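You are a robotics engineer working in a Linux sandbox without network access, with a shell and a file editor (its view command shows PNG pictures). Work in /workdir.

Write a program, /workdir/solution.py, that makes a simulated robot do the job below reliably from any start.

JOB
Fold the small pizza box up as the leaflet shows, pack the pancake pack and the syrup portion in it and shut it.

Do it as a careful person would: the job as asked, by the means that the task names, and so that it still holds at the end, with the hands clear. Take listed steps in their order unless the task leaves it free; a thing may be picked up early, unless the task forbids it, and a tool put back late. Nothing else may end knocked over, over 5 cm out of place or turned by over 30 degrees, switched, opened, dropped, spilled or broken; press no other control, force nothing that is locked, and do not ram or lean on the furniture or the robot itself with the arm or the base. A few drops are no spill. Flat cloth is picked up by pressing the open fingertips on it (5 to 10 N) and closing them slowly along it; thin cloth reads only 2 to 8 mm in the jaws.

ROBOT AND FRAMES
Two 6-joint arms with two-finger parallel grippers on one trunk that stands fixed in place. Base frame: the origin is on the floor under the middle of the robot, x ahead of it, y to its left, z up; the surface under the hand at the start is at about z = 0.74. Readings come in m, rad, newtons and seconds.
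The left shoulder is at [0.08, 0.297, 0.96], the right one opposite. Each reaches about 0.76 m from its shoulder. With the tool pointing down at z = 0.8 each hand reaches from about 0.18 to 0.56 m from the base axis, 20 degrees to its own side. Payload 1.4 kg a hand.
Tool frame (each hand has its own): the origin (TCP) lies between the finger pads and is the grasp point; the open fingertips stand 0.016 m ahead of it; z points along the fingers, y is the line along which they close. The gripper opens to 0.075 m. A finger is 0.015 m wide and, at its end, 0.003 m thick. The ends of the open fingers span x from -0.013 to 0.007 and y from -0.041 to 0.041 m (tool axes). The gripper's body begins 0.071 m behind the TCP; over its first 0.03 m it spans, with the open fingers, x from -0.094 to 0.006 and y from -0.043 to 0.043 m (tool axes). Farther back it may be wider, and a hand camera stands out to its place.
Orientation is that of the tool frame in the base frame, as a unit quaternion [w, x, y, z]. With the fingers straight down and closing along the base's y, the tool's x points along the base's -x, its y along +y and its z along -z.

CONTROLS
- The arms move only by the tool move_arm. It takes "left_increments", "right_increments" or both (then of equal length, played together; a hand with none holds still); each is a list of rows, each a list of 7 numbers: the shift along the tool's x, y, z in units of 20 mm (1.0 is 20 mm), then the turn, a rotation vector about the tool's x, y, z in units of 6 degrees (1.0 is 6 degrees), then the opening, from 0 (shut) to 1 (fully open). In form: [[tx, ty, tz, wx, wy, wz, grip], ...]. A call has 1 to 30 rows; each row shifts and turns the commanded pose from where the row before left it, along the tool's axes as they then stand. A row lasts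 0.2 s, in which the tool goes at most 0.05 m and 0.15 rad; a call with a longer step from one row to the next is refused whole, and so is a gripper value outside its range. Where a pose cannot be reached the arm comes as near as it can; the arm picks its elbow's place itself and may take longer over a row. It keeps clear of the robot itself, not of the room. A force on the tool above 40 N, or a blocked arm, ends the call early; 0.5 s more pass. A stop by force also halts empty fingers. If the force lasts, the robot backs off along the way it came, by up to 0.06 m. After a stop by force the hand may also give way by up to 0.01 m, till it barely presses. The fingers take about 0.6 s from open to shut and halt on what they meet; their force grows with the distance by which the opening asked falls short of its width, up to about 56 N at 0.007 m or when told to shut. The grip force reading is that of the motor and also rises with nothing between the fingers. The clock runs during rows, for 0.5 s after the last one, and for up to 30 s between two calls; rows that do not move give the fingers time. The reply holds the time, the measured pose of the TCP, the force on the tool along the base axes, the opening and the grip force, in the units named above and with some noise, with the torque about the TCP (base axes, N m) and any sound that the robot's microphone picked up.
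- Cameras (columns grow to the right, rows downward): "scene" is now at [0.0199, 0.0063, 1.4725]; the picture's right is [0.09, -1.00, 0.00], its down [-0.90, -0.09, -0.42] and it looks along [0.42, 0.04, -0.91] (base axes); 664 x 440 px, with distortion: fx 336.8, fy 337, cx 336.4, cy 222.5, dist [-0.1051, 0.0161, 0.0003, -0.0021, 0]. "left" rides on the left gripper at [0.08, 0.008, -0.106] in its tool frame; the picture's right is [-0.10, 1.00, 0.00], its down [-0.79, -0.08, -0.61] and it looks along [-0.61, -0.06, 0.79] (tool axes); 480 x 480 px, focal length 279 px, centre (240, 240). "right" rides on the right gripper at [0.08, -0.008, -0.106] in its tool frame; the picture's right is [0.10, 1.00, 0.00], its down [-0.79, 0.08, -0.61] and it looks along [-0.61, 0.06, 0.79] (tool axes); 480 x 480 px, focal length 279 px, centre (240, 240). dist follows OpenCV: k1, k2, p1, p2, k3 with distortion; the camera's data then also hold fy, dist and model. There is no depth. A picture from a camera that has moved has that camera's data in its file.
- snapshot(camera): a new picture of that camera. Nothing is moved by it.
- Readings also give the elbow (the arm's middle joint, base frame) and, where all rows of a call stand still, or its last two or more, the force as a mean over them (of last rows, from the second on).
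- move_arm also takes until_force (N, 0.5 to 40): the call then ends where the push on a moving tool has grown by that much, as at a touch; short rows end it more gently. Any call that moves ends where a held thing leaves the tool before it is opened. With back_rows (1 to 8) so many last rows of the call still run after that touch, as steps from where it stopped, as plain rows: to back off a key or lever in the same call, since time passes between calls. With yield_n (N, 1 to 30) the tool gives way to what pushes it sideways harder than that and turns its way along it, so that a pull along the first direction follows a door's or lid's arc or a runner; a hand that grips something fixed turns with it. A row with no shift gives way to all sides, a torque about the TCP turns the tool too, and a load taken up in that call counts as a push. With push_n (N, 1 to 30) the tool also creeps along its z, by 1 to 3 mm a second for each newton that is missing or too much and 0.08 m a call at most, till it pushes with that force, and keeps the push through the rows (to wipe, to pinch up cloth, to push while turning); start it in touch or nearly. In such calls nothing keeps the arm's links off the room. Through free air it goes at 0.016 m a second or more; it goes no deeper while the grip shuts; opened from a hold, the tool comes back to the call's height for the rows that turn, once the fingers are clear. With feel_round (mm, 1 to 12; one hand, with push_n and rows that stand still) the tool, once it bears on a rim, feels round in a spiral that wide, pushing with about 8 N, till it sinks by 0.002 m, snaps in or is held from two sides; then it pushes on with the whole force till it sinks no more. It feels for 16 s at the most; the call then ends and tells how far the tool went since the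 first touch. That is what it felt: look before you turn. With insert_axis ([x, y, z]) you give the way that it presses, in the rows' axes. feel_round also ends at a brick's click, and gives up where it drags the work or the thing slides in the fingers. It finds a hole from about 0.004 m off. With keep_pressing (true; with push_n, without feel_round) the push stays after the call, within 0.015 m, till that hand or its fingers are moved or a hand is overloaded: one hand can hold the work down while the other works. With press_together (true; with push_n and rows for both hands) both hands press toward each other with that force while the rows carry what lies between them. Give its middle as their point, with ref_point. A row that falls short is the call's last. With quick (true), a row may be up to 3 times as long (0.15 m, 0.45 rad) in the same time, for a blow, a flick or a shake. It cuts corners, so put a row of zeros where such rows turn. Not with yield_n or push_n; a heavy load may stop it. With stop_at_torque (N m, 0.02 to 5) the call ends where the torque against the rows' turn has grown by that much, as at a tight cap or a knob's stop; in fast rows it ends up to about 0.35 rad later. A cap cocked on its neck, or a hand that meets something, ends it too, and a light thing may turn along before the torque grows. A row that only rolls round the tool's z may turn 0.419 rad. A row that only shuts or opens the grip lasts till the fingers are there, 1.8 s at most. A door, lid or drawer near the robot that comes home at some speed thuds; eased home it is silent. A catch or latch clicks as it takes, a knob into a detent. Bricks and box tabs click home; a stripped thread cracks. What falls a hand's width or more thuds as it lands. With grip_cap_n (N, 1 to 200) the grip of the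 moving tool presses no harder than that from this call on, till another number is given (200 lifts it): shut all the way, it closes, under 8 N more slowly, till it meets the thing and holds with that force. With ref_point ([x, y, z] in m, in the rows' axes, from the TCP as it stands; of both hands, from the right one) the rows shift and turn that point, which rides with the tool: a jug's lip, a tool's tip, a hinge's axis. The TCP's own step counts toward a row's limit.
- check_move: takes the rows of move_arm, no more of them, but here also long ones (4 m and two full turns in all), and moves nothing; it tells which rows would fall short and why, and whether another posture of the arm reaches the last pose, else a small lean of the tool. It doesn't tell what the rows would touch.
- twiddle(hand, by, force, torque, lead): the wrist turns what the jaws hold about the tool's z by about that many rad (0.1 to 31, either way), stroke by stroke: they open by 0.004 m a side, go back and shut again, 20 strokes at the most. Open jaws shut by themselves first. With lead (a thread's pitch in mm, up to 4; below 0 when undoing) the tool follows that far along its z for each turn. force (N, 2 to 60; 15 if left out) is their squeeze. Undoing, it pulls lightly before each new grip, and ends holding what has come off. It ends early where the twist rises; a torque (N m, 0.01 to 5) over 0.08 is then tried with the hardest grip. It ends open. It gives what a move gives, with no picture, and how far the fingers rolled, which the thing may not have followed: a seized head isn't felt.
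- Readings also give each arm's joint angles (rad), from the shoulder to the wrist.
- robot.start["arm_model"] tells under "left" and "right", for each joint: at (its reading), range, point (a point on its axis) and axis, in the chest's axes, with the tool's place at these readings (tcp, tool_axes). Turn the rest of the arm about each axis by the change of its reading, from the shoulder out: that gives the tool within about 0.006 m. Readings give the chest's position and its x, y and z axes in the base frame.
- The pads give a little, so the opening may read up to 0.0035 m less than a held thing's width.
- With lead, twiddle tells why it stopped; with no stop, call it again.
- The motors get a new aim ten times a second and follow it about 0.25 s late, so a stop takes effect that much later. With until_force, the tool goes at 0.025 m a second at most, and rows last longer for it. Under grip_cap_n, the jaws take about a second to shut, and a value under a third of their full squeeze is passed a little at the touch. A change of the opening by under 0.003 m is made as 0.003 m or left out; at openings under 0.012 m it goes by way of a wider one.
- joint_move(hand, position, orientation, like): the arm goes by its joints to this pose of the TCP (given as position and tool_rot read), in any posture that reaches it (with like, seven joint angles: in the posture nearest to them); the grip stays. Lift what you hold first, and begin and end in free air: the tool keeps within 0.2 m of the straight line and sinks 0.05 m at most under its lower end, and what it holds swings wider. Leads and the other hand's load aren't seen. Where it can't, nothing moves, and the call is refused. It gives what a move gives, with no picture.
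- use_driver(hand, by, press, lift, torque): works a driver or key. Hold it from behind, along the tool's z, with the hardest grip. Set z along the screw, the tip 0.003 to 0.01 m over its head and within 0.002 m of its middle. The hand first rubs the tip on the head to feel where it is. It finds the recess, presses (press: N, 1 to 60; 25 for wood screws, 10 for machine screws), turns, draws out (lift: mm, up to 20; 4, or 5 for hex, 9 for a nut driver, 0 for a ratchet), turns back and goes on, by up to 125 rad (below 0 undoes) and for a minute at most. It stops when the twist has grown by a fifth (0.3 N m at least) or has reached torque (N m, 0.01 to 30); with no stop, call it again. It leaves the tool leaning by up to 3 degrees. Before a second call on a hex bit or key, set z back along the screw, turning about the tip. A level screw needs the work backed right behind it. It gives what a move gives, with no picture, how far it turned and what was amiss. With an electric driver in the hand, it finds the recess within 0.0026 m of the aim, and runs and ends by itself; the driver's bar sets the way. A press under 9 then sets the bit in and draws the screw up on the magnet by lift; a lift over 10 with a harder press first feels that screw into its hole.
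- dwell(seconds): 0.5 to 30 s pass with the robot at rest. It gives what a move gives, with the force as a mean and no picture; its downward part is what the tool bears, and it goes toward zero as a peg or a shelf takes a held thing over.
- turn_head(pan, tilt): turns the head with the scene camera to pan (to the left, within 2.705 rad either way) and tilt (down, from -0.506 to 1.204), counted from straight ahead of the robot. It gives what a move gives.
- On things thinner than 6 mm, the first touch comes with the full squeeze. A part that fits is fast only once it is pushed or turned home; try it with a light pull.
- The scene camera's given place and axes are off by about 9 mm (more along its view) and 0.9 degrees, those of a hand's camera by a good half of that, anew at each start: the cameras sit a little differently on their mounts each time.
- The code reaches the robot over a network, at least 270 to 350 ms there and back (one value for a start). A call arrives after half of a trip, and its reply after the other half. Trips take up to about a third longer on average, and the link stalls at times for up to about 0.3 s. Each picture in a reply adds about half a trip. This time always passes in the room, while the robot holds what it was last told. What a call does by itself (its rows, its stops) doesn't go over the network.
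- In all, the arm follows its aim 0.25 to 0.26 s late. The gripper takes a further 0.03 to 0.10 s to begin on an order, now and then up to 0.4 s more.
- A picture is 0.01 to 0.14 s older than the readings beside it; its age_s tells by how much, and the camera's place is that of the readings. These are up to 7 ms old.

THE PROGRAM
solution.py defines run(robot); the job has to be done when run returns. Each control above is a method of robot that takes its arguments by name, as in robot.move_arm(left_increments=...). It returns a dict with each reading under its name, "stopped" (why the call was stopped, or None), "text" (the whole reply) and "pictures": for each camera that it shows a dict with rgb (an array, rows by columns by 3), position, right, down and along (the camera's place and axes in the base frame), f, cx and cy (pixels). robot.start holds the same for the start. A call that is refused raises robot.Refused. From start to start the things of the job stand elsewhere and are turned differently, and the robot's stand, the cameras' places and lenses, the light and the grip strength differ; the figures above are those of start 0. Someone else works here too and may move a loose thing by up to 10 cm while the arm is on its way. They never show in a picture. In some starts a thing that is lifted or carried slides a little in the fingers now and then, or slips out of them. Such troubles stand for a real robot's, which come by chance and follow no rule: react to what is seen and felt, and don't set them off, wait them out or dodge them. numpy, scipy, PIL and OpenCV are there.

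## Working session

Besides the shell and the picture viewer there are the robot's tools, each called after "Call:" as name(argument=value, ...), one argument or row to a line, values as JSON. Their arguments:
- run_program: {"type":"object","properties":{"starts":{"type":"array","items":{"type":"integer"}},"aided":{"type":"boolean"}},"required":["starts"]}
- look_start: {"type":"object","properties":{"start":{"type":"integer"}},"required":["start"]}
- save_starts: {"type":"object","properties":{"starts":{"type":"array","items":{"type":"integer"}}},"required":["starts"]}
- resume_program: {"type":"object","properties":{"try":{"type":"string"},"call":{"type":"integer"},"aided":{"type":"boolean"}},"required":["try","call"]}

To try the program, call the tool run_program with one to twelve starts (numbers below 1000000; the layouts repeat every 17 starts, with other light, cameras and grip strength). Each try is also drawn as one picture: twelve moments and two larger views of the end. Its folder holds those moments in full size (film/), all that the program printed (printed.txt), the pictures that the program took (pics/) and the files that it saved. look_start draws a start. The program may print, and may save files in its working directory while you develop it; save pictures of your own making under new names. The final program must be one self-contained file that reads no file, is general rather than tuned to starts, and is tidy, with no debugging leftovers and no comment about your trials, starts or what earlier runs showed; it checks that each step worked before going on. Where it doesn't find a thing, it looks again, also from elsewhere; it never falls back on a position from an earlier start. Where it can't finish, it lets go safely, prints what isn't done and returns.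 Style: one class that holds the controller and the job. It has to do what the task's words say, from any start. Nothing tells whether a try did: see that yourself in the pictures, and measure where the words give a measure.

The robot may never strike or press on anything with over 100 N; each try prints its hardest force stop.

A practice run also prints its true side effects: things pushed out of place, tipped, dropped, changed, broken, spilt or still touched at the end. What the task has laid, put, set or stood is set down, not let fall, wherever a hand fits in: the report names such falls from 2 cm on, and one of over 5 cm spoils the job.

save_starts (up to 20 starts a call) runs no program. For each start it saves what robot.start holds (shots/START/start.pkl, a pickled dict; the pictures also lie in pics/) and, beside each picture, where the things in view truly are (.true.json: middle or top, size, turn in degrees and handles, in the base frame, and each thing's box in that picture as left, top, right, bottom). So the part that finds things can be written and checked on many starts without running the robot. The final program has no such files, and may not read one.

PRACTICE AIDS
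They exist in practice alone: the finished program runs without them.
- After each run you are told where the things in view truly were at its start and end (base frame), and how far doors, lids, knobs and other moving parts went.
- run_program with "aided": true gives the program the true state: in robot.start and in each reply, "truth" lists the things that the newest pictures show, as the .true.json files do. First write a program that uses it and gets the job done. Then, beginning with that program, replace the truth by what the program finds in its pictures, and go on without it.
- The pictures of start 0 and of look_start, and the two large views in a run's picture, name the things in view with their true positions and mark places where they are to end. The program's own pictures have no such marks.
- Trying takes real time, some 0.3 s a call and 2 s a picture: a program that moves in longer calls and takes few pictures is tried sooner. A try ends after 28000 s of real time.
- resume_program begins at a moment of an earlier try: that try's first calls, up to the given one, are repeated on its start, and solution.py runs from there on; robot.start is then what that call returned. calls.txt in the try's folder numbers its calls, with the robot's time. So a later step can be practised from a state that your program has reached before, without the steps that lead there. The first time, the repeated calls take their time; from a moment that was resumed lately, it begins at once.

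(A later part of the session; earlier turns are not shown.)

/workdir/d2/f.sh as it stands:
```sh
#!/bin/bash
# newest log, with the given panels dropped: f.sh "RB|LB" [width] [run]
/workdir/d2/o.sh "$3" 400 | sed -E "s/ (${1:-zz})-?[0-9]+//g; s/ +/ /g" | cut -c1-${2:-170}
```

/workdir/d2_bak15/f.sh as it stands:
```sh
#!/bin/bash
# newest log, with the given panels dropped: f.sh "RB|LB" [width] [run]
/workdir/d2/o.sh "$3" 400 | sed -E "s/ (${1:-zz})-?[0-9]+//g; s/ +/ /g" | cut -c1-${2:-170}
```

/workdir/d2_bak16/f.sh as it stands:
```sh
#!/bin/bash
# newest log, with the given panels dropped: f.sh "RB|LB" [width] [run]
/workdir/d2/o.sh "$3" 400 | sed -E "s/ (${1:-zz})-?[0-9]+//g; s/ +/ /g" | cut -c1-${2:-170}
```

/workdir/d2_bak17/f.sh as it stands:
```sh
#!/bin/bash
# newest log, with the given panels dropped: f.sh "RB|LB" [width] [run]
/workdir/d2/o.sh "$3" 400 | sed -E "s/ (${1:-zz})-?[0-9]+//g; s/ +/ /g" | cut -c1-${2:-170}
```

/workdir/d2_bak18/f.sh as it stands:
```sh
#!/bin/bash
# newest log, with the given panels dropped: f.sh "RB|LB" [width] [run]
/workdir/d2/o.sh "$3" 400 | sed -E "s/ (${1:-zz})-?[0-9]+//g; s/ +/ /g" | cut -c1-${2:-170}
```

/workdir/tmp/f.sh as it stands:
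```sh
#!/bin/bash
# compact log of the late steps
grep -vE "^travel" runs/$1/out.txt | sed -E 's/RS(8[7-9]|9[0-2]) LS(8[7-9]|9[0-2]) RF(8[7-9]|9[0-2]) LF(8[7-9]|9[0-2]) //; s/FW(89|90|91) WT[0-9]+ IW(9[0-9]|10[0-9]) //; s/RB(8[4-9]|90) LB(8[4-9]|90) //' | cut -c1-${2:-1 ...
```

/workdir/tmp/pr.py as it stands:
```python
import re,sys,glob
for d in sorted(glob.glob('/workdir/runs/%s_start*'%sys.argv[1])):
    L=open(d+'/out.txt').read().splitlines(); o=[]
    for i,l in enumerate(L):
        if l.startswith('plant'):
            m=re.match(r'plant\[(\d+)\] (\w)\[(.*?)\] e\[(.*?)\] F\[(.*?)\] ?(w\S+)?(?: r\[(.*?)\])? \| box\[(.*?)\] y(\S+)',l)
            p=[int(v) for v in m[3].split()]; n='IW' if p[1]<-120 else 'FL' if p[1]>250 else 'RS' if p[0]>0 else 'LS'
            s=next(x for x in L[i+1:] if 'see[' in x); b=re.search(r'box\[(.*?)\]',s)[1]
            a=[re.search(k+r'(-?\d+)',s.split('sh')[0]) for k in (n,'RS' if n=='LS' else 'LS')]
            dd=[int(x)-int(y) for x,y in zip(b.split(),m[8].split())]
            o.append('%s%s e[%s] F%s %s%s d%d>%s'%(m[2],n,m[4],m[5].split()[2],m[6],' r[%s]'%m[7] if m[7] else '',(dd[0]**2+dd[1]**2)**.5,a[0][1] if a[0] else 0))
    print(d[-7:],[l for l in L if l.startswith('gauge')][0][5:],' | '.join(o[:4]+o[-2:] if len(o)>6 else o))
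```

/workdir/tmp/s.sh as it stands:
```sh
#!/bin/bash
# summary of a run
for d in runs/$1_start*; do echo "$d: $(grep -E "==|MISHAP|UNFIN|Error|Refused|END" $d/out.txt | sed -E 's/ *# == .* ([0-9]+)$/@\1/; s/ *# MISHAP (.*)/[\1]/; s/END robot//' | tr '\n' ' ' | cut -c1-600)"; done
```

Call:
run_program(
  starts=[19,21,23,25,26,27,28,31,20,24],
  aided=true,
)

```text
start 19: the program ran to its end; ended at 1320 s after 534 calls; force stops 0; side effects: none; picture: runs/131_start19/film.png
truly, at the start (base frame, m): small pizza box middle [0.497, 0.111, 0.741], turned -168.0 degrees; pancake pack middle [0.481, 0.466, 0.751], turned -114.0 degrees; small pizza box inside top [0.497, 0.109, 0.743], turned -168.0 degrees; syrup portion middle [0.405, -0.284, 0.749], turned -136.0 degrees; small pizza box right front ear middle [0.369, 0.199, 0.741], turned to -0.0 degrees (shut 90.0, open 0.0); small pizza box inner wall middle [0.462, 0.277, 0.741], turned to -0.0 degrees (shut 90.0, open 0.0); small pizza box wall top middle [0.468, 0.249, 0.741], turned to -0.0 degrees (shut 90.0, open 0.0); small pizza box front wall middle [0.474, 0.221, 0.741], turned to -0.0 degrees (shut 90.0, open 0.0); small pizza box right side middle [0.392, 0.089, 0.741], turned to -0.0 degrees (shut 90.0, open 0.0); small pizza box left front ear middle [0.579, 0.243, 0.741], turned to -0.0 degrees (shut 90.0, open 0.0); small pizza box right back ear middle [0.415, -0.02, 0.741], turned to 0.0 degrees (shut 90.0, open 0.0); small pizza box left side middle [0.602, 0.132, 0.741], turned to -0.0 degrees (shut 90.0, open 0.0); small pizza box lid flap middle [0.562, -0.204, 0.741], turned to 0.0 degrees (shut 90.0, open 0.0); small pizza box back wall middle [0.519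, 0.001, 0.741], turned to -0.0 degrees (shut 90.0, open 0.0); small pizza box right lid wing middle [0.447, -0.127, 0.741], turned to 0.0 degrees (shut 90.0, open 0.0); small pizza box left back ear middle [0.624, 0.023, 0.741], turned to 0.0 degrees (shut 90.0, open 0.0)
truly, at the end (base frame, m): small pizza box inside top [0.375, 0.123, 0.743], turned 167.0 degrees; small pizza box wall top middle [0.395, 0.206, 0.793], turned to 86.2 degrees (shut 90.0, open 0.0); small pizza box front wall middle [0.396, 0.209, 0.767], turned to 89.5 degrees (shut 90.0, open 0.0); small pizza box inner wall middle [0.394, 0.203, 0.768], turned to 94.2 degrees (shut 90.0, open 0.0); small pizza box lid flap middle [0.393, 0.199, 0.772], turned to 86.5 degrees (shut 90.0, open 0.0); small pizza box right side middle [0.296, 0.144, 0.767], turned to 89.2 degrees (shut 90.0, open 0.0); small pizza box right lid wing middle [0.299, 0.139, 0.773], turned to 87.8 degrees (shut 90.0, open 0.0); small pizza box lid middle [0.374, 0.118, 0.793], turned to 92.0 degrees (shut 90.0, open 0.0); small pizza box left lid wing middle [0.45, 0.104, 0.773], turned to 87.8 degrees (shut 90.0, open 0.0); small pizza box left side middle [0.455, 0.106, 0.767], turned to 89.2 degrees (shut 90.0, open 0.0)
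truly, parts that move: small pizza box right front ear turns from 90 (shut) to 0 (open) degrees: -0 at the start, -3.6 to 95.7 on the way, 89.6 at the end; small pizza box inner wall turns from 90 (shut) to 0 (open) degrees: -0 at the start, -0 to 111 on the way, 94.2 at the end; small pizza box wall top turns from 90 (shut) to 0 (open) degrees: -0 at the start, -0.2 to 90.8 on the way, 86.2 at the end; small pizza box front wall turns from 90 (shut) to 0 (open) degrees: -0 at the start, -1.4 to 90.5 on the way, 89.5 at the end; small pizza box right side turns from 90 (shut) to 0 (open) degrees: -0 at the start, -0 to 138.1 on the way, 89.2 at the end; small pizza box left front ear turns from 90 (shut) to 0 (open) degrees: -0 at the start, -3.8 to 113.5 on the way, 89.8 at the end; small pizza box right back ear turns from 90 (shut) to 0 (open) degrees: 0 at the start, -3.6 to 146.5 on the way, 89.2 at the end; small pizza box left side turns from 90 (shut) to 0 (open) degrees: -0 at the start, -0 to 138.2 on the way, 89.2 at the end
packing the syrup portion: the way is blocked
shutting the lid: the flap is outside

start 21: the program ran to its end; ended at 1058 s after 426 calls; force stops 0; side effects: none; picture: runs/131_start21/film.png
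truly, at the start (base frame, m): small pizza box middle [0.417, 0.071, 0.741], turned 166.0 degrees; pancake pack middle [0.368, 0.398, 0.751], turned -38.0 degrees; small pizza box inside top [0.416, 0.069, 0.743], turned 166.0 degrees; syrup portion middle [0.554, -0.381, 0.749], turned 137.0 degrees; small pizza box right front ear middle [0.341, 0.206, 0.741], turned to -0.0 degrees (shut 90.0, open 0.0); small pizza box wall top middle [0.451, 0.208, 0.741], turned to -0.0 degrees (shut 90.0, open 0.0); small pizza box front wall middle [0.444, 0.18, 0.741], turned to -0.0 degrees (shut 90.0, open 0.0); small pizza box right side middle [0.313, 0.097, 0.741], turned to -0.0 degrees (shut 90.0, open 0.0); small pizza box inner wall middle [0.458, 0.235, 0.741], turned to -0.0 degrees (shut 90.0, open 0.0); small pizza box lid flap middle [0.338, -0.241, 0.741], turned to 0.0 degrees (shut 90.0, open 0.0); small pizza box left front ear middle [0.548, 0.154, 0.741], turned to -0.0 degrees (shut 90.0, open 0.0); small pizza box right back ear middle [0.286, -0.011, 0.741], turned to 0.0 degrees (shut 90.0, open 0.0); small pizza box left side middle [0.521, 0.045, 0.741], turned to -0.0 degrees (shut 90.0, open 0.0); small pizza box back wall middle [0.389, -0.038, 0.741], turned to -0.0 degrees (shut 90.0, open 0.0); small pizza box lid middle [0.363, -0.142, 0.741], turned to 0.0 degrees (shut 90.0, open 0.0); small pizza box right lid wing middle [0.269, -0.121, 0.741], turned to 0.0 degrees (shut 90.0, open 0.0)
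truly, at the end (base frame, m): small pizza box inside top [0.418, 0.072, 0.743], turned 155.0 degrees; small pizza box wall top middle [0.454, 0.149, 0.793], turned to 86.4 degrees (shut 90.0, open 0.0); small pizza box right side middle [0.345, 0.108, 0.767], turned to 89.2 degrees (shut 90.0, open 0.0); small pizza box right lid wing middle [0.347, 0.104, 0.773], turned to 87.8 degrees (shut 90.0, open 0.0); small pizza box front wall middle [0.456, 0.152, 0.767], turned to 89.5 degrees (shut 90.0, open 0.0); small pizza box lid flap middle [0.451, 0.142, 0.771], turned to 88.4 degrees (shut 90.0, open 0.0); small pizza box inner wall middle [0.453, 0.146, 0.768], turned to 93.0 degrees (shut 90.0, open 0.0); small pizza box lid middle [0.417, 0.068, 0.793], turned to 91.3 degrees (shut 90.0, open 0.0)
truly, parts that move: small pizza box right front ear turns from 90 (shut) to 0 (open) degrees: -0 at the start, -3.3 to 113.8 on the way, 89.6 at the end; small pizza box wall top turns from 90 (shut) to 0 (open) degrees: -0 at the start, -0.2 to 89.8 on the way, 86.4 at the end; small pizza box front wall turns from 90 (shut) to 0 (open) degrees: -0 at the start, -0.7 to 90.5 on the way, 89.5 at the end; small pizza box right side turns from 90 (shut) to 0 (open) degrees: -0 at the start, -0 to 137.8 on the way, 89.2 at the end; small pizza box inner wall turns from 90 (shut) to 0 (open) degrees: -0 at the start, -0 to 111 on the way, 93 at the end; small pizza box lid flap turns from 90 (shut) to 0 (open) degrees: 0 at the start, -24.5 to 119.1 on the way, 88.4 at the end; small pizza box left front ear turns from 90 (shut) to 0 (open) degrees: -0 at the start, -3.2 to 112.8 on the way, 89.6 at the end; small pizza box right back ear turns from 90 (shut) to 0 (open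) degrees: 0 at the start, -3.4 to 145.9 on the way, 89.2 at the end

start 23: the program ran to its end; ended at 1483 s after 585 calls; force stops 0; side effects: none; picture: runs/131_start23/film.png
truly, at the start (base frame, m): small pizza box middle [0.505, 0.11, 0.741], turned 149.0 degrees; pancake pack middle [0.412, 0.475, 0.751], turned -28.0 degrees; small pizza box inside top [0.504, 0.108, 0.743], turned 149.0 degrees; syrup portion middle [0.363, -0.302, 0.749], turned 160.0 degrees; small pizza box right lid wing middle [0.307, -0.031, 0.741], turned to 0.0 degrees (shut 90.0, open 0.0); small pizza box lid middle [0.392, -0.078, 0.741], turned to 0.0 degrees (shut 90.0, open 0.0); small pizza box lid flap middle [0.339, -0.166, 0.741], turned to 0.0 degrees (shut 90.0, open 0.0); small pizza box left lid wing middle [0.473, -0.131, 0.741], turned to 0.0 degrees (shut 90.0, open 0.0); small pizza box back wall middle [0.447, 0.013, 0.741], turned to -0.0 degrees (shut 90.0, open 0.0); small pizza box right back ear middle [0.356, 0.069, 0.741], turned to 0.0 degrees (shut 90.0, open 0.0); small pizza box right side middle [0.413, 0.165, 0.741], turned to -0.0 degrees (shut 90.0, open 0.0); small pizza box right front ear middle [0.471, 0.261, 0.741], turned to -0.0 degrees (shut 90.0, open 0.0); small pizza box left back ear middle [0.539, -0.041, 0.741], turned to 0.0 degrees (shut 90.0, open 0.0); small pizza box front wall middle [0.563, 0.206, 0.741], turned to -0.0 degrees (shut 90.0, open 0.0); small pizza box wall top middle [0.577, 0.231, 0.741], turned to -0.0 degrees (shut 90.0, open 0.0); small pizza box inner wall middle [0.592, 0.255, 0.741], turned to -0.0 degrees (shut 90.0, open 0.0)
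truly, at the end (base frame, m): small pizza box inside top [0.475, 0.058, 0.743], turned 152.0 degrees; small pizza box right lid wing middle [0.406, 0.094, 0.776], turned to 87.8 degrees (shut 90.0, open 0.0); small pizza box right side middle [0.403, 0.097, 0.767], turned to 89.1 degrees (shut 90.0, open 0.0); small pizza box lid flap middle [0.52, 0.144, 0.792], turned to 24.2 degrees (shut 90.0, open 0.0); small pizza box front wall middle [0.516, 0.137, 0.767], turned to 89.5 degrees (shut 90.0, open 0.0)
truly, parts that move: small pizza box right lid wing turns from 90 (shut) to 0 (open) degrees: 0 at the start, 0 to 115.4 on the way, 87.8 at the end; small pizza box lid turns from 90 (shut) to 0 (open) degrees: 0 at the start, -1.6 to 88.5 on the way, 87.9 at the end; small pizza box lid flap turns from 90 (shut) to 0 (open) degrees: 0 at the start, -9.3 to 97.4 on the way, 24.2 at the end; small pizza box left lid wing turns from 90 (shut) to 0 (open) degrees: 0 at the start, 0 to 110.1 on the way, 87.8 at the end; small pizza box back wall turns from 90 (shut) to 0 (open) degrees: -0 at the start, -1.6 to 90.5 on the way, 89.5 at the end; small pizza box right back ear turns from 90 (shut) to 0 (open) degrees: 0 at the start, -3.4 to 145.3 on the way, 89.6 at the end; small pizza box right side turns from 90 (shut) to 0 (open) degrees: -0 at the start, -0 to 137.8 on the way, 89.1 at the end; small pizza box right front ear turns from 90 (shut) to 0 (open) degrees: -0 at the start, -3.3 to 113.3 on the way, 89.6 at the end
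shutting the lid: the lid has caught

start 25: the program ran to its end; ended at 1157 s after 475 calls; force stops 0; side effects: none; picture: runs/131_start25/film.png
truly, at the start (base frame, m): small pizza box middle [0.444, 0.025, 0.741], turned 173.0 degrees; pancake pack middle [0.466, 0.273, 0.751], turned 180.0 degrees; small pizza box inside top [0.444, 0.024, 0.743], turned 173.0 degrees; syrup portion middle [0.527, -0.366, 0.749], turned -149.0 degrees; small pizza box right front ear middle [0.352, 0.15, 0.741], turned to -0.0 degrees (shut 90.0, open 0.0); small pizza box right lid wing middle [0.32, -0.183, 0.741], turned to 0.0 degrees (shut 90.0, open 0.0); small pizza box right back ear middle [0.324, -0.072, 0.741], turned to 0.0 degrees (shut 90.0, open 0.0); small pizza box wall top middle [0.462, 0.165, 0.741], turned to -0.0 degrees (shut 90.0, open 0.0); small pizza box front wall middle [0.458, 0.137, 0.741], turned to -0.0 degrees (shut 90.0, open 0.0); small pizza box inner wall middle [0.466, 0.194, 0.741], turned to -0.0 degrees (shut 90.0, open 0.0); small pizza box lid middle [0.417, -0.192, 0.741], turned to 0.0 degrees (shut 90.0, open 0.0); small pizza box back wall middle [0.43, -0.086, 0.741], turned to -0.0 degrees (shut 90.0, open 0.0); small pizza box right side middle [0.338, 0.039, 0.741], turned to -0.0 degrees (shut 90.0, open 0.0); small pizza box lid flap middle [0.404, -0.294, 0.741], turned to 0.0 degrees (shut 90.0, open 0.0); small pizza box left lid wing middle [0.512, -0.208, 0.741], turned to 0.0 degrees (shut 90.0, open 0.0); small pizza box left front ear middle [0.565, 0.123, 0.741], turned to -0.0 degrees (shut 90.0, open 0.0)
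truly, at the end (base frame, m): small pizza box front wall middle [0.417, 0.189, 0.767], turned to 89.5 degrees (shut 90.0, open 0.0); small pizza box lid flap middle [0.415, 0.178, 0.772], turned to 86.3 degrees (shut 90.0, open 0.0); small pizza box right lid wing middle [0.325, 0.113, 0.773], turned to 87.8 degrees (shut 90.0, open 0.0); small pizza box lid middle [0.402, 0.097, 0.793], turned to 92.2 degrees (shut 90.0, open 0.0); small pizza box left lid wing middle [0.479, 0.087, 0.773], turned to 87.8 degrees (shut 90.0, open 0.0)
truly, parts that move: small pizza box right front ear turns from 90 (shut) to 0 (open) degrees: -0 at the start, -3 to 113.9 on the way, 89.6 at the end; small pizza box right lid wing turns from 90 (shut) to 0 (open) degrees: 0 at the start, 0 to 119.9 on the way, 87.8 at the end; small pizza box right back ear turns from 90 (shut) to 0 (open) degrees: 0 at the start, -3 to 145.9 on the way, 89.2 at the end; small pizza box wall top turns from 90 (shut) to 0 (open) degrees: -0 at the start, -0.2 to 91.6 on the way, 87.3 at the end; small pizza box front wall turns from 90 (shut) to 0 (open) degrees: -0 at the start, -0.2 to 90.5 on the way, 89.5 at the end; small pizza box inner wall turns from 90 (shut) to 0 (open) degrees: -0 at the start, -0 to 110.6 on the way, 93.1 at the end; small pizza box lid turns from 90 (shut) to 0 (open) degrees: 0 at the start, -2.4 to 92.2 on the way, 92.2 at the end; small pizza box back wall turns from 90 (shut) to 0 (open) degrees: -0 at the start, -1.2 to 90.5 on the way, 87.8 at the end
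packing the syrup portion: the syrup portion is not in the jaws
shutting the lid: the flap is outside

start 26: the program ran to its end; ended at 1140 s after 464 calls; force stops 0; side effects: none; picture: runs/131_start26/film.png
truly, at the start (base frame, m): small pizza box middle [0.468, 0.086, 0.741], turned 145.0 degrees; pancake pack middle [0.577, 0.355, 0.751], turned 29.0 degrees; small pizza box inside top [0.467, 0.085, 0.743], turned 145.0 degrees; syrup portion middle [0.444, -0.308, 0.749], turned 153.0 degrees; small pizza box lid middle [0.343, -0.093, 0.741], turned to -0.0 degrees (shut 90.0, open 0.0); small pizza box lid flap middle [0.284, -0.177, 0.741], turned to 0.0 degrees (shut 90.0, open 0.0); small pizza box right lid wing middle [0.261, -0.041, 0.741], turned to 0.0 degrees (shut 90.0, open 0.0); small pizza box left lid wing middle [0.42, -0.152, 0.741], turned to 0.0 degrees (shut 90.0, open 0.0); small pizza box back wall middle [0.404, -0.006, 0.741], turned to -0.0 degrees (shut 90.0, open 0.0); small pizza box right back ear middle [0.317, 0.056, 0.741], turned to 0.0 degrees (shut 90.0, open 0.0); small pizza box left back ear middle [0.492, -0.067, 0.741], turned to 0.0 degrees (shut 90.0, open 0.0); small pizza box right side middle [0.381, 0.148, 0.741], turned to -0.0 degrees (shut 90.0, open 0.0); small pizza box left side middle [0.556, 0.025, 0.741], turned to -0.0 degrees (shut 90.0, open 0.0); small pizza box right front ear middle [0.445, 0.24, 0.741], turned to -0.0 degrees (shut 90.0, open 0.0); small pizza box front wall middle [0.533, 0.178, 0.741], turned to -0.0 degrees (shut 90.0, open 0.0)
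truly, at the end (base frame, m): small pizza box inside top [0.427, 0.121, 0.743], turned 164.0 degrees; small pizza box wall top middle [0.45, 0.203, 0.793], turned to 86.2 degrees (shut 90.0, open 0.0); small pizza box front wall middle [0.451, 0.206, 0.767], turned to 89.5 degrees (shut 90.0, open 0.0); small pizza box lid flap middle [0.448, 0.196, 0.772], turned to 86.4 degrees (shut 90.0, open 0.0); small pizza box right side middle [0.349, 0.145, 0.767], turned to 89.2 degrees (shut 90.0, open 0.0); small pizza box right lid wing middle [0.352, 0.141, 0.773], turned to 87.8 degrees (shut 90.0, open 0.0); small pizza box lid middle [0.426, 0.116, 0.793], turned to 92.0 degrees (shut 90.0, open 0.0)
truly, parts that move: small pizza box lid turns from 90 (shut) to 0 (open) degrees: -0 at the start, -4.2 to 92 on the way, 92 at the end; small pizza box lid flap turns from 90 (shut) to 0 (open) degrees: 0 at the start, -21.9 to 110.7 on the way, 86.4 at the end; small pizza box right lid wing turns from 90 (shut) to 0 (open) degrees: 0 at the start, 0 to 111.5 on the way, 87.8 at the end; small pizza box left lid wing turns from 90 (shut) to 0 (open) degrees: 0 at the start, 0 to 113 on the way, 87.8 at the end; small pizza box back wall turns from 90 (shut) to 0 (open) degrees: -0 at the start, -2.1 to 90.5 on the way, 87.9 at the end; small pizza box right back ear turns from 90 (shut) to 0 (open) degrees: 0 at the start, -3.5 to 144.3 on the way, 89.2 at the end; small pizza box left back ear turns from 90 (shut) to 0 (open) degrees: 0 at the start, -3.6 to 144.2 on the way, 89.2 at the end; small pizza box right side turns from 90 (shut) to 0 (open) degrees: -0 at the start, -0 to 138 on the way, 89.2 at the end
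shutting the lid: the flap is outside

start 27: the program ran to its end; ended at 1399 s after 536 calls; force stops 0; side effects: none; picture: runs/131_start27/film.png
truly, at the start (base frame, m): small pizza box middle [0.443, 0.169, 0.741], turned 154.0 degrees; pancake pack middle [0.477, 0.473, 0.751], turned 40.0 degrees; small pizza box inside top [0.442, 0.168, 0.743], turned 154.0 degrees; syrup portion middle [0.381, -0.21, 0.749], turned 176.0 degrees; small pizza box right lid wing middle [0.259, 0.01, 0.741], turned to 0.0 degrees (shut 90.0, open 0.0); small pizza box lid middle [0.348, -0.028, 0.741], turned to 0.0 degrees (shut 90.0, open 0.0); small pizza box lid flap middle [0.304, -0.121, 0.741], turned to 0.0 degrees (shut 90.0, open 0.0); small pizza box right back ear middle [0.298, 0.115, 0.741], turned to 0.0 degrees (shut 90.0, open 0.0); small pizza box back wall middle [0.394, 0.068, 0.741], turned to -0.0 degrees (shut 90.0, open 0.0); small pizza box left lid wing middle [0.434, -0.073, 0.741], turned to 0.0 degrees (shut 90.0, open 0.0); small pizza box left back ear middle [0.491, 0.022, 0.741], turned to 0.0 degrees (shut 90.0, open 0.0); small pizza box right side middle [0.346, 0.216, 0.741], turned to -0.0 degrees (shut 90.0, open 0.0); small pizza box left side middle [0.539, 0.123, 0.741], turned to -0.0 degrees (shut 90.0, open 0.0); small pizza box right front ear middle [0.395, 0.317, 0.741], turned to -0.0 degrees (shut 90.0, open 0.0); small pizza box front wall middle [0.491, 0.271, 0.741], turned to -0.0 degrees (shut 90.0, open 0.0); small pizza box inner wall middle [0.516, 0.322, 0.741], turned to -0.0 degrees (shut 90.0, open 0.0)
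truly, at the end (base frame, m): syrup portion middle [0.404, -0.234, 0.749], turned -162.0 degrees; small pizza box front wall middle [0.384, 0.207, 0.767], turned to 89.4 degrees (shut 90.0, open 0.0); small pizza box right side middle [0.295, 0.128, 0.767], turned to 89.0 degrees (shut 90.0, open 0.0)
truly, parts that move: small pizza box right lid wing turns from 90 (shut) to 0 (open) degrees: 0 at the start, 0 to 99.8 on the way, 63.6 at the end; small pizza box lid turns from 90 (shut) to 0 (open) degrees: 0 at the start, -2.6 to 7.6 on the way, -1.4 at the end; small pizza box lid flap turns from 90 (shut) to 0 (open) degrees: 0 at the start, -6 to 97.7 on the way, 62.6 at the end; small pizza box right back ear turns from 90 (shut) to 0 (open) degrees: 0 at the start, -3.7 to 147 on the way, 87.1 at the end; small pizza box back wall turns from 90 (shut) to 0 (open) degrees: -0 at the start, -1.5 to 90.5 on the way, 28.3 at the end; small pizza box left lid wing turns from 90 (shut) to 0 (open) degrees: 0 at the start, -0.2 to 99.2 on the way, 64 at the end; small pizza box left back ear turns from 90 (shut) to 0 (open) degrees: 0 at the start, -3.3 to 142.2 on the way, 84.3 at the end; small pizza box right side turns from 90 (shut) to 0 (open) degrees: -0 at the start, -0 to 138 on the way, 89 at the end
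packing the syrup portion: the syrup portion won't go down
packing the syrup portion: the syrup portion won't go down
packing the syrup portion: the syrup portion won't go down
packing the syrup portion: the syrup portion won't go down
packing the syrup portion: the syrup portion won't go down

start 28: the program ran to its end; ended at 1182 s after 471 calls; force stops 0; side effects: none; picture: runs/131_start28/film.png
truly, at the start (base frame, m): small pizza box middle [0.362, -0.01, 0.741], turned 14.0 degrees; pancake pack middle [0.491, 0.346, 0.751], turned 150.0 degrees; small pizza box inside top [0.361, -0.008, 0.743], turned 14.0 degrees; syrup portion middle [0.427, -0.378, 0.749], turned 17.0 degrees; small pizza box back wall middle [0.334, 0.099, 0.741], turned to -0.0 degrees (shut 90.0, open 0.0); small pizza box lid middle [0.307, 0.202, 0.741], turned to 0.0 degrees (shut 90.0, open 0.0); small pizza box left back ear middle [0.23, 0.072, 0.741], turned to 0.0 degrees (shut 90.0, open 0.0); small pizza box left front ear middle [0.286, -0.145, 0.741], turned to -0.0 degrees (shut 90.0, open 0.0); small pizza box left lid wing middle [0.213, 0.182, 0.741], turned to 0.0 degrees (shut 90.0, open 0.0); small pizza box right back ear middle [0.438, 0.125, 0.741], turned to 0.0 degrees (shut 90.0, open 0.0); small pizza box right lid wing middle [0.4, 0.23, 0.741], turned to 0.0 degrees (shut 90.0, open 0.0); small pizza box front wall middle [0.39, -0.119, 0.741], turned to -0.0 degrees (shut 90.0, open 0.0); small pizza box wall top middle [0.397, -0.147, 0.741], turned to -0.0 degrees (shut 90.0, open 0.0); small pizza box inner wall middle [0.404, -0.174, 0.741], turned to -0.0 degrees (shut 90.0, open 0.0); small pizza box left side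 middle [0.258, -0.037, 0.741], turned to -0.0 degrees (shut 90.0, open 0.0); small pizza box lid flap middle [0.282, 0.302, 0.741], turned to 0.0 degrees (shut 90.0, open 0.0)
truly, at the end (base frame, m): small pizza box middle [0.384, -0.104, 0.741], turned 12.0 degrees; small pizza box front wall middle [0.402, -0.189, 0.767], turned to 89.5 degrees (shut 90.0, open 0.0); small pizza box left side middle [0.304, -0.122, 0.767], turned to 89.2 degrees (shut 90.0, open 0.0); small pizza box lid middle [0.382, -0.098, 0.793], turned to 91.6 degrees (shut 90.0, open 0.0); small pizza box right side middle [0.463, -0.086, 0.767], turned to 89.2 degrees (shut 90.0, open 0.0)
truly, parts that move: small pizza box back wall turns from 90 (shut) to 0 (open) degrees: -0 at the start, -0.5 to 90.5 on the way, 88.4 at the end; small pizza box lid turns from 90 (shut) to 0 (open) degrees: 0 at the start, -3.1 to 91.6 on the way, 91.6 at the end; small pizza box left back ear turns from 90 (shut) to 0 (open) degrees: 0 at the start, -2.8 to 147 on the way, 89.1 at the end; small pizza box left front ear turns from 90 (shut) to 0 (open) degrees: -0 at the start, -2.9 to 113.8 on the way, 89.6 at the end; small pizza box left lid wing turns from 90 (shut) to 0 (open) degrees: 0 at the start, 0 to 120.8 on the way, 87.8 at the end; small pizza box right back ear turns from 90 (shut) to 0 (open) degrees: 0 at the start, -3.6 to 141.9 on the way, 89.1 at the end; small pizza box right lid wing turns from 90 (shut) to 0 (open) degrees: 0 at the start, 0 to 112.1 on the way, 87.8 at the end; small pizza box front wall turns from 90 (shut) to 0 (open) degrees: -0 at the start, -1.2 to 90.5 on the way, 89.5 at the end
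shutting the lid: the lid has caught

start 31: the program ran to its end; ended at 1547 s after 642 calls; force stops 1, the hardest at 40 N; side effects: none; picture: runs/131_start31/film.png
truly, at the start (base frame, m): small pizza box middle [0.474, 0.093, 0.741], turned 173.0 degrees; pancake pack middle [0.472, 0.487, 0.751], turned -125.0 degrees; small pizza box inside top [0.474, 0.091, 0.743], turned 173.0 degrees; syrup portion middle [0.507, -0.298, 0.749], turned 35.0 degrees; small pizza box right front ear middle [0.382, 0.218, 0.741], turned to -0.0 degrees (shut 90.0, open 0.0); small pizza box right side middle [0.368, 0.106, 0.741], turned to -0.0 degrees (shut 90.0, open 0.0); small pizza box front wall middle [0.488, 0.204, 0.741], turned to -0.0 degrees (shut 90.0, open 0.0); small pizza box wall top middle [0.492, 0.233, 0.741], turned to -0.0 degrees (shut 90.0, open 0.0); small pizza box inner wall middle [0.496, 0.261, 0.741], turned to -0.0 degrees (shut 90.0, open 0.0); small pizza box right back ear middle [0.354, -0.004, 0.741], turned to 0.0 degrees (shut 90.0, open 0.0); small pizza box back wall middle [0.46, -0.019, 0.741], turned to -0.0 degrees (shut 90.0, open 0.0); small pizza box left front ear middle [0.594, 0.191, 0.741], turned to -0.0 degrees (shut 90.0, open 0.0); small pizza box lid flap middle [0.433, -0.226, 0.741], turned to 0.0 degrees (shut 90.0, open 0.0); small pizza box left side middle [0.58, 0.079, 0.741], turned to -0.0 degrees (shut 90.0, open 0.0); small pizza box right lid wing middle [0.35, -0.116, 0.741], turned to 0.0 degrees (shut 90.0, open 0.0); small pizza box left back ear middle [0.566, -0.032, 0.741], turned to 0.0 degrees (shut 90.0, open 0.0)
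truly, at the end (base frame, m): small pizza box inside top [0.381, 0.118, 0.743], turned 163.0 degrees; small pizza box wall top middle [0.406, 0.199, 0.793], turned to 80.4 degrees (shut 90.0, open 0.0); small pizza box front wall middle [0.407, 0.202, 0.767], turned to 89.6 degrees (shut 90.0, open 0.0); small pizza box lid flap middle [0.404, 0.191, 0.772], turned to 86.3 degrees (shut 90.0, open 0.0); small pizza box right side middle [0.303, 0.143, 0.767], turned to 89.2 degrees (shut 90.0, open 0.0); small pizza box right lid wing middle [0.306, 0.139, 0.773], turned to 87.8 degrees (shut 90.0, open 0.0); small pizza box lid middle [0.379, 0.112, 0.793], turned to 92.1 degrees (shut 90.0, open 0.0); small pizza box left lid wing middle [0.455, 0.093, 0.773], turned to 87.8 degrees (shut 90.0, open 0.0); small pizza box left side middle [0.46, 0.095, 0.767], turned to 89.2 degrees (shut 90.0, open 0.0)
truly, parts that move: small pizza box right front ear turns from 90 (shut) to 0 (open) degrees: -0 at the start, -4.1 to 94 on the way, 89.6 at the end; small pizza box right side turns from 90 (shut) to 0 (open) degrees: -0 at the start, -0 to 138.4 on the way, 89.2 at the end; small pizza box front wall turns from 90 (shut) to 0 (open) degrees: -0 at the start, -1 to 90.5 on the way, 89.6 at the end; small pizza box wall top turns from 90 (shut) to 0 (open) degrees: -0 at the start, -0.2 to 83.8 on the way, 80.4 at the end; small pizza box inner wall turns from 90 (shut) to 0 (open) degrees: -0 at the start, -0 to 121.3 on the way, 100 at the end; small pizza box right back ear turns from 90 (shut) to 0 (open) degrees: 0 at the start, -4.1 to 143.5 on the way, 89.1 at the end; small pizza box back wall turns from 90 (shut) to 0 (open) degrees: -0 at the start,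 -1.7 to 90.5 on the way, 87.7 at the end; small pizza box left front ear turns from 90 (shut) to 0 (open) degrees: -0 at the start, -3.3 to 113.6 on the way, 89.6 at the end
locking the front wall: a hand was stopped
locking the front wall: the way is blocked

start 20: the program ran to its end; ended at 1225 s after 480 calls; force stops 0; side effects: none; picture: runs/131_start20/film.png
truly, at the start (base frame, m): small pizza box middle [0.497, 0.044, 0.741], turned -149.0 degrees; pancake pack middle [0.475, 0.456, 0.751], turned 162.0 degrees; small pizza box inside top [0.498, 0.043, 0.743], turned -149.0 degrees; syrup portion middle [0.409, -0.278, 0.749], turned 78.0 degrees; small pizza box inner wall middle [0.409, 0.19, 0.741], turned to -0.0 degrees (shut 90.0, open 0.0); small pizza box wall top middle [0.424, 0.165, 0.741], turned to -0.0 degrees (shut 90.0, open 0.0); small pizza box front wall middle [0.439, 0.14, 0.741], turned to -0.0 degrees (shut 90.0, open 0.0); small pizza box right front ear middle [0.347, 0.085, 0.741], turned to -0.0 degrees (shut 90.0, open 0.0); small pizza box left front ear middle [0.53, 0.196, 0.741], turned to -0.0 degrees (shut 90.0, open 0.0); small pizza box right side middle [0.405, -0.011, 0.741], turned to -0.0 degrees (shut 90.0, open 0.0); small pizza box right back ear middle [0.463, -0.107, 0.741], turned to 0.0 degrees (shut 90.0, open 0.0); small pizza box left side middle [0.588, 0.1, 0.741], turned to -0.0 degrees (shut 90.0, open 0.0); small pizza box back wall middle [0.555, -0.052, 0.741], turned to -0.0 degrees (shut 90.0, open 0.0); small pizza box right lid wing middle [0.529, -0.196, 0.741], turned to 0.0 degrees (shut 90.0, open 0.0); small pizza box left back ear middle [0.646, 0.004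, 0.741], turned to 0.0 degrees (shut 90.0, open 0.0); small pizza box lid middle [0.61, -0.143, 0.741], turned to 0.0 degrees (shut 90.0, open 0.0)
truly, at the end (base frame, m): small pizza box wall top middle [0.437, 0.189, 0.793], turned to 87.2 degrees (shut 90.0, open 0.0); small pizza box front wall middle [0.437, 0.193, 0.767], turned to 89.5 degrees (shut 90.0, open 0.0); small pizza box inner wall middle [0.436, 0.186, 0.768], turned to 93.3 degrees (shut 90.0, open 0.0); small pizza box lid flap middle [0.435, 0.182, 0.77], turned to 85.6 degrees (shut 90.0, open 0.0); small pizza box right lid wing middle [0.34, 0.124, 0.772], turned to 87.9 degrees (shut 90.0, open 0.0); small pizza box lid middle [0.415, 0.102, 0.792], turned to 92.8 degrees (shut 90.0, open 0.0)
truly, parts that move: small pizza box inner wall turns from 90 (shut) to 0 (open) degrees: -0 at the start, -0 to 109.9 on the way, 93.3 at the end; small pizza box wall top turns from 90 (shut) to 0 (open) degrees: -0 at the start, -0.2 to 89.5 on the way, 87.2 at the end; small pizza box front wall turns from 90 (shut) to 0 (open) degrees: -0 at the start, -0.3 to 90.5 on the way, 89.5 at the end; small pizza box right front ear turns from 90 (shut) to 0 (open) degrees: -0 at the start, -2.8 to 95.9 on the way, 89.6 at the end; small pizza box left front ear turns from 90 (shut) to 0 (open) degrees: -0 at the start, -3.4 to 113.2 on the way, 89.6 at the end; small pizza box right side turns from 90 (shut) to 0 (open) degrees: -0 at the start, -0 to 137.3 on the way, 89.3 at the end; small pizza box right back ear turns from 90 (shut) to 0 (open) degrees: 0 at the start, -2.8 to 144.7 on the way, 89.2 at the end; small pizza box left side turns from 90 (shut) to 0 (open) degrees: -0 at the start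, -0 to 137.9 on the way, 89.6 at the end

start 24: the program ran to its end; ended at 1385 s after 536 calls; force stops 0; side effects: none; picture: runs/131_start24/film.png
truly, at the start (base frame, m): small pizza box middle [0.417, 0.09, 0.741], turned -170.0 degrees; pancake pack middle [0.457, 0.484, 0.751], turned -104.0 degrees; small pizza box inside top [0.417, 0.089, 0.743], turned -170.0 degrees; syrup portion middle [0.323, -0.257, 0.749], turned 85.0 degrees; small pizza box wall top middle [0.393, 0.229, 0.741], turned to -0.0 degrees (shut 90.0, open 0.0); small pizza box front wall middle [0.398, 0.201, 0.741], turned to -0.0 degrees (shut 90.0, open 0.0); small pizza box right front ear middle [0.292, 0.183, 0.741], turned to -0.0 degrees (shut 90.0, open 0.0); small pizza box inner wall middle [0.388, 0.257, 0.741], turned to -0.0 degrees (shut 90.0, open 0.0); small pizza box right back ear middle [0.331, -0.038, 0.741], turned to 0.0 degrees (shut 90.0, open 0.0); small pizza box right lid wing middle [0.36, -0.146, 0.741], turned to 0.0 degrees (shut 90.0, open 0.0); small pizza box right side middle [0.311, 0.072, 0.741], turned to -0.0 degrees (shut 90.0, open 0.0); small pizza box left front ear middle [0.503, 0.219, 0.741], turned to -0.0 degrees (shut 90.0, open 0.0); small pizza box back wall middle [0.436, -0.02, 0.741], turned to -0.0 degrees (shut 90.0, open 0.0); small pizza box left side middle [0.522, 0.109, 0.741], turned to -0.0 degrees (shut 90.0, open 0.0); small pizza box lid middle [0.454, -0.126, 0.741], turned to 0.0 degrees (shut 90.0, open 0.0); small pizza box lid flap middle [0.472, -0.227, 0.741], turned to 0.0 degrees (shut 90.0, open 0.0)
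truly, at the end (base frame, m): small pizza box middle [0.364, 0.139, 0.741], turned 169.0 degrees; small pizza box wall top middle [0.381, 0.221, 0.793], turned to 87.3 degrees (shut 90.0, open 0.0); small pizza box front wall middle [0.381, 0.225, 0.767], turned to 89.5 degrees (shut 90.0, open 0.0); small pizza box inner wall middle [0.38, 0.218, 0.768], turned to 93.2 degrees (shut 90.0, open 0.0); small pizza box lid flap middle [0.379, 0.214, 0.771], turned to 86.1 degrees (shut 90.0, open 0.0); small pizza box right side middle [0.284, 0.155, 0.767], turned to 89.3 degrees (shut 90.0, open 0.0); small pizza box lid middle [0.363, 0.133, 0.792], turned to 92.3 degrees (shut 90.0, open 0.0)
truly, parts that move: small pizza box wall top turns from 90 (shut) to 0 (open) degrees: -0 at the start, -0.2 to 89.8 on the way, 87.3 at the end; small pizza box front wall turns from 90 (shut) to 0 (open) degrees: -0 at the start, -0.4 to 90.5 on the way, 89.5 at the end; small pizza box right front ear turns from 90 (shut) to 0 (open) degrees: -0 at the start, -2.5 to 95.7 on the way, 89.6 at the end; small pizza box inner wall turns from 90 (shut) to 0 (open) degrees: -0 at the start, -0 to 109.9 on the way, 93.2 at the end; small pizza box right back ear turns from 90 (shut) to 0 (open) degrees: 0 at the start, -2.6 to 146 on the way, 89.2 at the end; small pizza box right lid wing turns from 90 (shut) to 0 (open) degrees: 0 at the start, 0 to 120.8 on the way, 87.8 at the end; small pizza box right side turns from 90 (shut) to 0 (open) degrees: -0 at the start, -0 to 137.1 on the way, 89.3 at the end; small pizza box left front ear turns from 90 (shut) to 0 (open) degrees: -0 at the start, -3.4 to 112.8 on the way, 89.6 at the end
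locking the front wall: the box is stuck
shutting the lid: the lid has caught
```

```bash
cd /workdir; tmp/s.sh 131; python3 tmp/pr.py 131 | sed -E 's/ e\[[^]]*\]//g; s/ F-[0-9]+//g; s/ w[0-9]+\/[0-9]+//g' | cut -c1-200
```

```text
runs/131_start19: @2 @42 @95 @130 @176 @236 @303 @303 @357 @372 @387 @398 @415 [the way is blocked] @453 [the flap is outside]  1316 s, real 1667 s, cpu 209 s, calls 533 
runs/131_start20: @2 @38 @69 @103 @149 @208 @296 @296 @353 @369 @380 @393 @412 @427  1221 s, real 1588 s, cpu 200 s, calls 479 
runs/131_start21: @2 @44 @72 @95 @132 @179 @239 @239 @294 @309 @324 @339 @358 @372  1053 s, real 1436 s, cpu 187 s, calls 425 
runs/131_start23: @2 @42 @79 @102 @139 @206 @396 @396 @452 @467 @482 @493 @512 @527 [the lid has caught]  1474 s, real 1968 s, cpu 219 s, calls 584 
runs/131_start24: @2 @44 @65 @98 @143 @201 [the box is stuck] @333 @333 @390 @405 @420 @430 @447 @461 [the lid has caught]  1380 s, real 1876 s, cpu 247 s, calls 535 
runs/131_start25: @2 @44 @74 @99 @132 @179 @241 @241 @296 @311 @326 @341 @360 [the syrup portion is not in the jaws] @383 [the flap is outside]  1152 s, real 1620 s, cpu 203 s, calls 474 
runs/131_start26: @2 @42 @63 @98 @133 @190 @249 @249 @309 @324 @339 @349 @369 @384 [the flap is outside]  1135 s, real 1521 s, cpu 181 s, calls 463 
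runs/131_start27: @2 @42 @72 @100 @144 @204 @305 @305 @363 @378 @393 @403 @423 [the syrup portion won't go down] [the syrup portion won't go down] [the syrup portion won't go down] [the syrup portion won't go down] [the syrup portion won't go down] UNFINISHED packing the syrup portion failed again and again  1393 s, real 1866 s, cpu 242 s, calls 535 
runs/131_start28: @2 @45 @82 @113 @148 @204 @264 @264 @319 @334 @349 @360 @379 @393 [the lid has caught]  1177 s, real 1600 s, cpu 209 s, calls 470 
runs/131_start31: @1 @41 @88 @113 @157 @204 [a hand was stopped] [the way is blocked] @459 @459 @513 @528 @543 @554 @574 @588  1542 s, real 2072 s, cpu 272 s, calls 641 
start19  [3 -2 0] chi2 0.5 17 lRS d0>0 | lRS d8>18 | lRS d6>27 | lLS d7>12 | lIW d6>16 | rFL d10>20
start20  [3 0 0] chi2 0.4 15 lRS d0>2 | lRS d7>20 | lLS d4>12 | lLS d5>22 | lIW d5>17 | rFL d10>20
start21  [-3 2 0] chi2 0.5 18 rRS d5>15 | rRS d5>25 | rLS d8>20 | lIW d6>15 | rFL d11>21
start23  [-5 2 0] chi2 0.6 17 rRS d1>3 | rRS d5>21 | rLS d6>20 | lIW d8>0 | lIW d5>16 | rFL d6>19
start24  [-4 5 0] chi2 0.5 18 lRS d6>14 | lRS d10>21 | lLS d2>14 | lLS d10>22 | lIW d9>16 | rFL d9>18
start25  [-2 -2 0] chi2 0.4 18 rRS d4>16 | rRS d10>24 | rLS d5>18 | lIW d5>16 | rFL d15>21
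start26  [2 -6 0] chi2 0.6 17 rRS d7>18 | rLS d7>19 | lIW d6>17 | rFL d7>18 | rFL d8>28
start27  [-3 1 0] chi2 0.6 17 rRS d9>19 | rLS d6>20 | lIW d6>0 | lIW d17>18 | rFL d7>20
start28  [-8 3 0] chi2 0.5 19 lLS d16>13 | lLS d14>23 | lRS d4>6 | lRS d6>20 | rIW d5>16 | lFL d11>19
start31  [9 0 0] chi2 0.8 17 rRS d6>17 | rRS d8>25 | rLS d8>22 | lIW d5>18 | rFL d10>19
```

```bash
cd /workdir; c(){ tmp/f.sh 131_start$1 ${3:-190} | sed -n '/== shutting/,$p' | grep -v "^  tight\|choose\|route\|^take\|^rise\|^near\|^stop\|inbox" | sed -E 's/box\[([0-9 -]+)\] y[0-9-]+/\1/' | sed -n "$2"; echo; }; c 23 '6,30p'; c 25 '7,20p'
```

```text
wings[553] r[-76 -20 121] e[3 0 -2] F[0 1 0] w75/0 l[84 -18 137] e[1 0 -2] F[1 0 0] w75/0 | 466 42 BW90 LID76 RW87 LW87 FL62  
   see[556] 466 42 BW90 LID76 RW87 LW87 FL62 sh0.98 
lip[566] l[2 -68 96] e[2 2 2] F[-4 0 -1] w75/0 | 466 42 BW90 LID76 RW87 LW87 FL62  
shut[567] r[1 89 31] e[1 -4 3] F[0 -6 -1] w75/0 l[4 -53 70] e[4 -8 12] F[-5 5 -6] w60/2 | 468 45 BW90 LID83 RW88 LW87 FL56  
  # MISHAP the lid has caught
   see[572] 476 60 BW90 LID83 RW88 LW87 FL57 sh0.97 ERR  MOVED19
   see[575] 476 60 BW90 LID83 RW88 LW87 FL57 sh0.97 ERR FL+10
   see[578] 476 60 BW90 LID83 RW88 LW88 FL57 sh0.93 ERR BW+11 LID-11 FL+12
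press[579] l[3 -79 54] e[3 -5 -2] F[2 0 -9] | 476 60 BW90 LID88 RW88 LW88 FL9  
press[580] l[4 -79 52] e[4 -5 -4] F[3 0 -18] | 476 60 BW90 LID88 RW88 LW88  
   see[584] 476 60 BW90 LID88 RW88 LW88 FL24 sh0.69 ERR FL+43
END robot 1474 s, real 1968 s, cpu 219 s, calls 584

wings[418] r[-34 34 168] e[0 0 -2] F[6 0 0] w75/0 l[54 42 173] e[0 1 1] F[-5 1 0] w51/2 | 404 73 BW87 LID24 RW110 LW114 FL62  
wings[419] r[-29 -26 120] e[5 -4 -2] F[7 0 0] w75/0 l[50 -21 127] e[-4 -3 0] F[-2 -1 0] w51/1 | 404 76 BW90 LID50 RW112 LW115 FL62  
wings[420] r[-23 -40 84] e[10 -3 -5] F[5 0 -1] w75/0 l[55 -43 91] e[1 -9 -5] F[-2 1 0] w51/1 | 399 79 BW90 LID67 RW107 LW117 FL62  
wings[421] r[-78 -21 115] e[2 -1 -8] F[-1 -1 1] w75/0 l[84 -17 135] e[2 0 -3] F[1 1 1] w75/0 | 401 83 BW90 LID77 RW88 LW88 FL62  
   see[424] 401 83 BW90 LID77 RW88 LW88 FL62 sh0.99 ERR RW+5
   see[428] 401 83 BW90 LID77 RW88 LW88 FL62 sh1.00 ERR RW+5
   see[433] 401 83 BW90 LID76 RW88 LW88 FL62 sh0.99 ERR RW+5
lip[434] l[0 -69 95] e[0 1 2] F[0 0 -1] w75/0 | 401 84 BW90 LID76 RW88 LW88 FL62  
shut[435] r[-1 89 28] e[-1 -4 0] F[0 -6 0] w75/0 l[0 -55 68] e[0 -10 10] F[-2 8 -9] w60/3 r[-3 0 1] | 402 86 BW90 LID84 RW88 LW88 FL56  
shut[436] r[-2 92 26] e[-2 -1 -2] F[0 0 0] w75/0 l[2 -59 64] e[2 -3 3] F[-1 1 -3] w75/0 | 402 86 BW90 LID85 RW88 LW88 FL44  
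shut[437] r[2 133 81] e[2 0 -7] F[-1 0 0] w75/0 l[2 -57 108] e[2 -1 -3] F[0 -1 0] w75/0 | 402 86 BW90 LID85 RW88 LW88 FL49  
   see[440] 402 86 BW90 LID85 RW88 LW88 FL49 sh0.99 ERR RW+5
  # MISHAP the flap is outside
   see[443] 402 86 BW90 LID85 RW88 LW88 FL49 sh1.00 ERR RW+5
```

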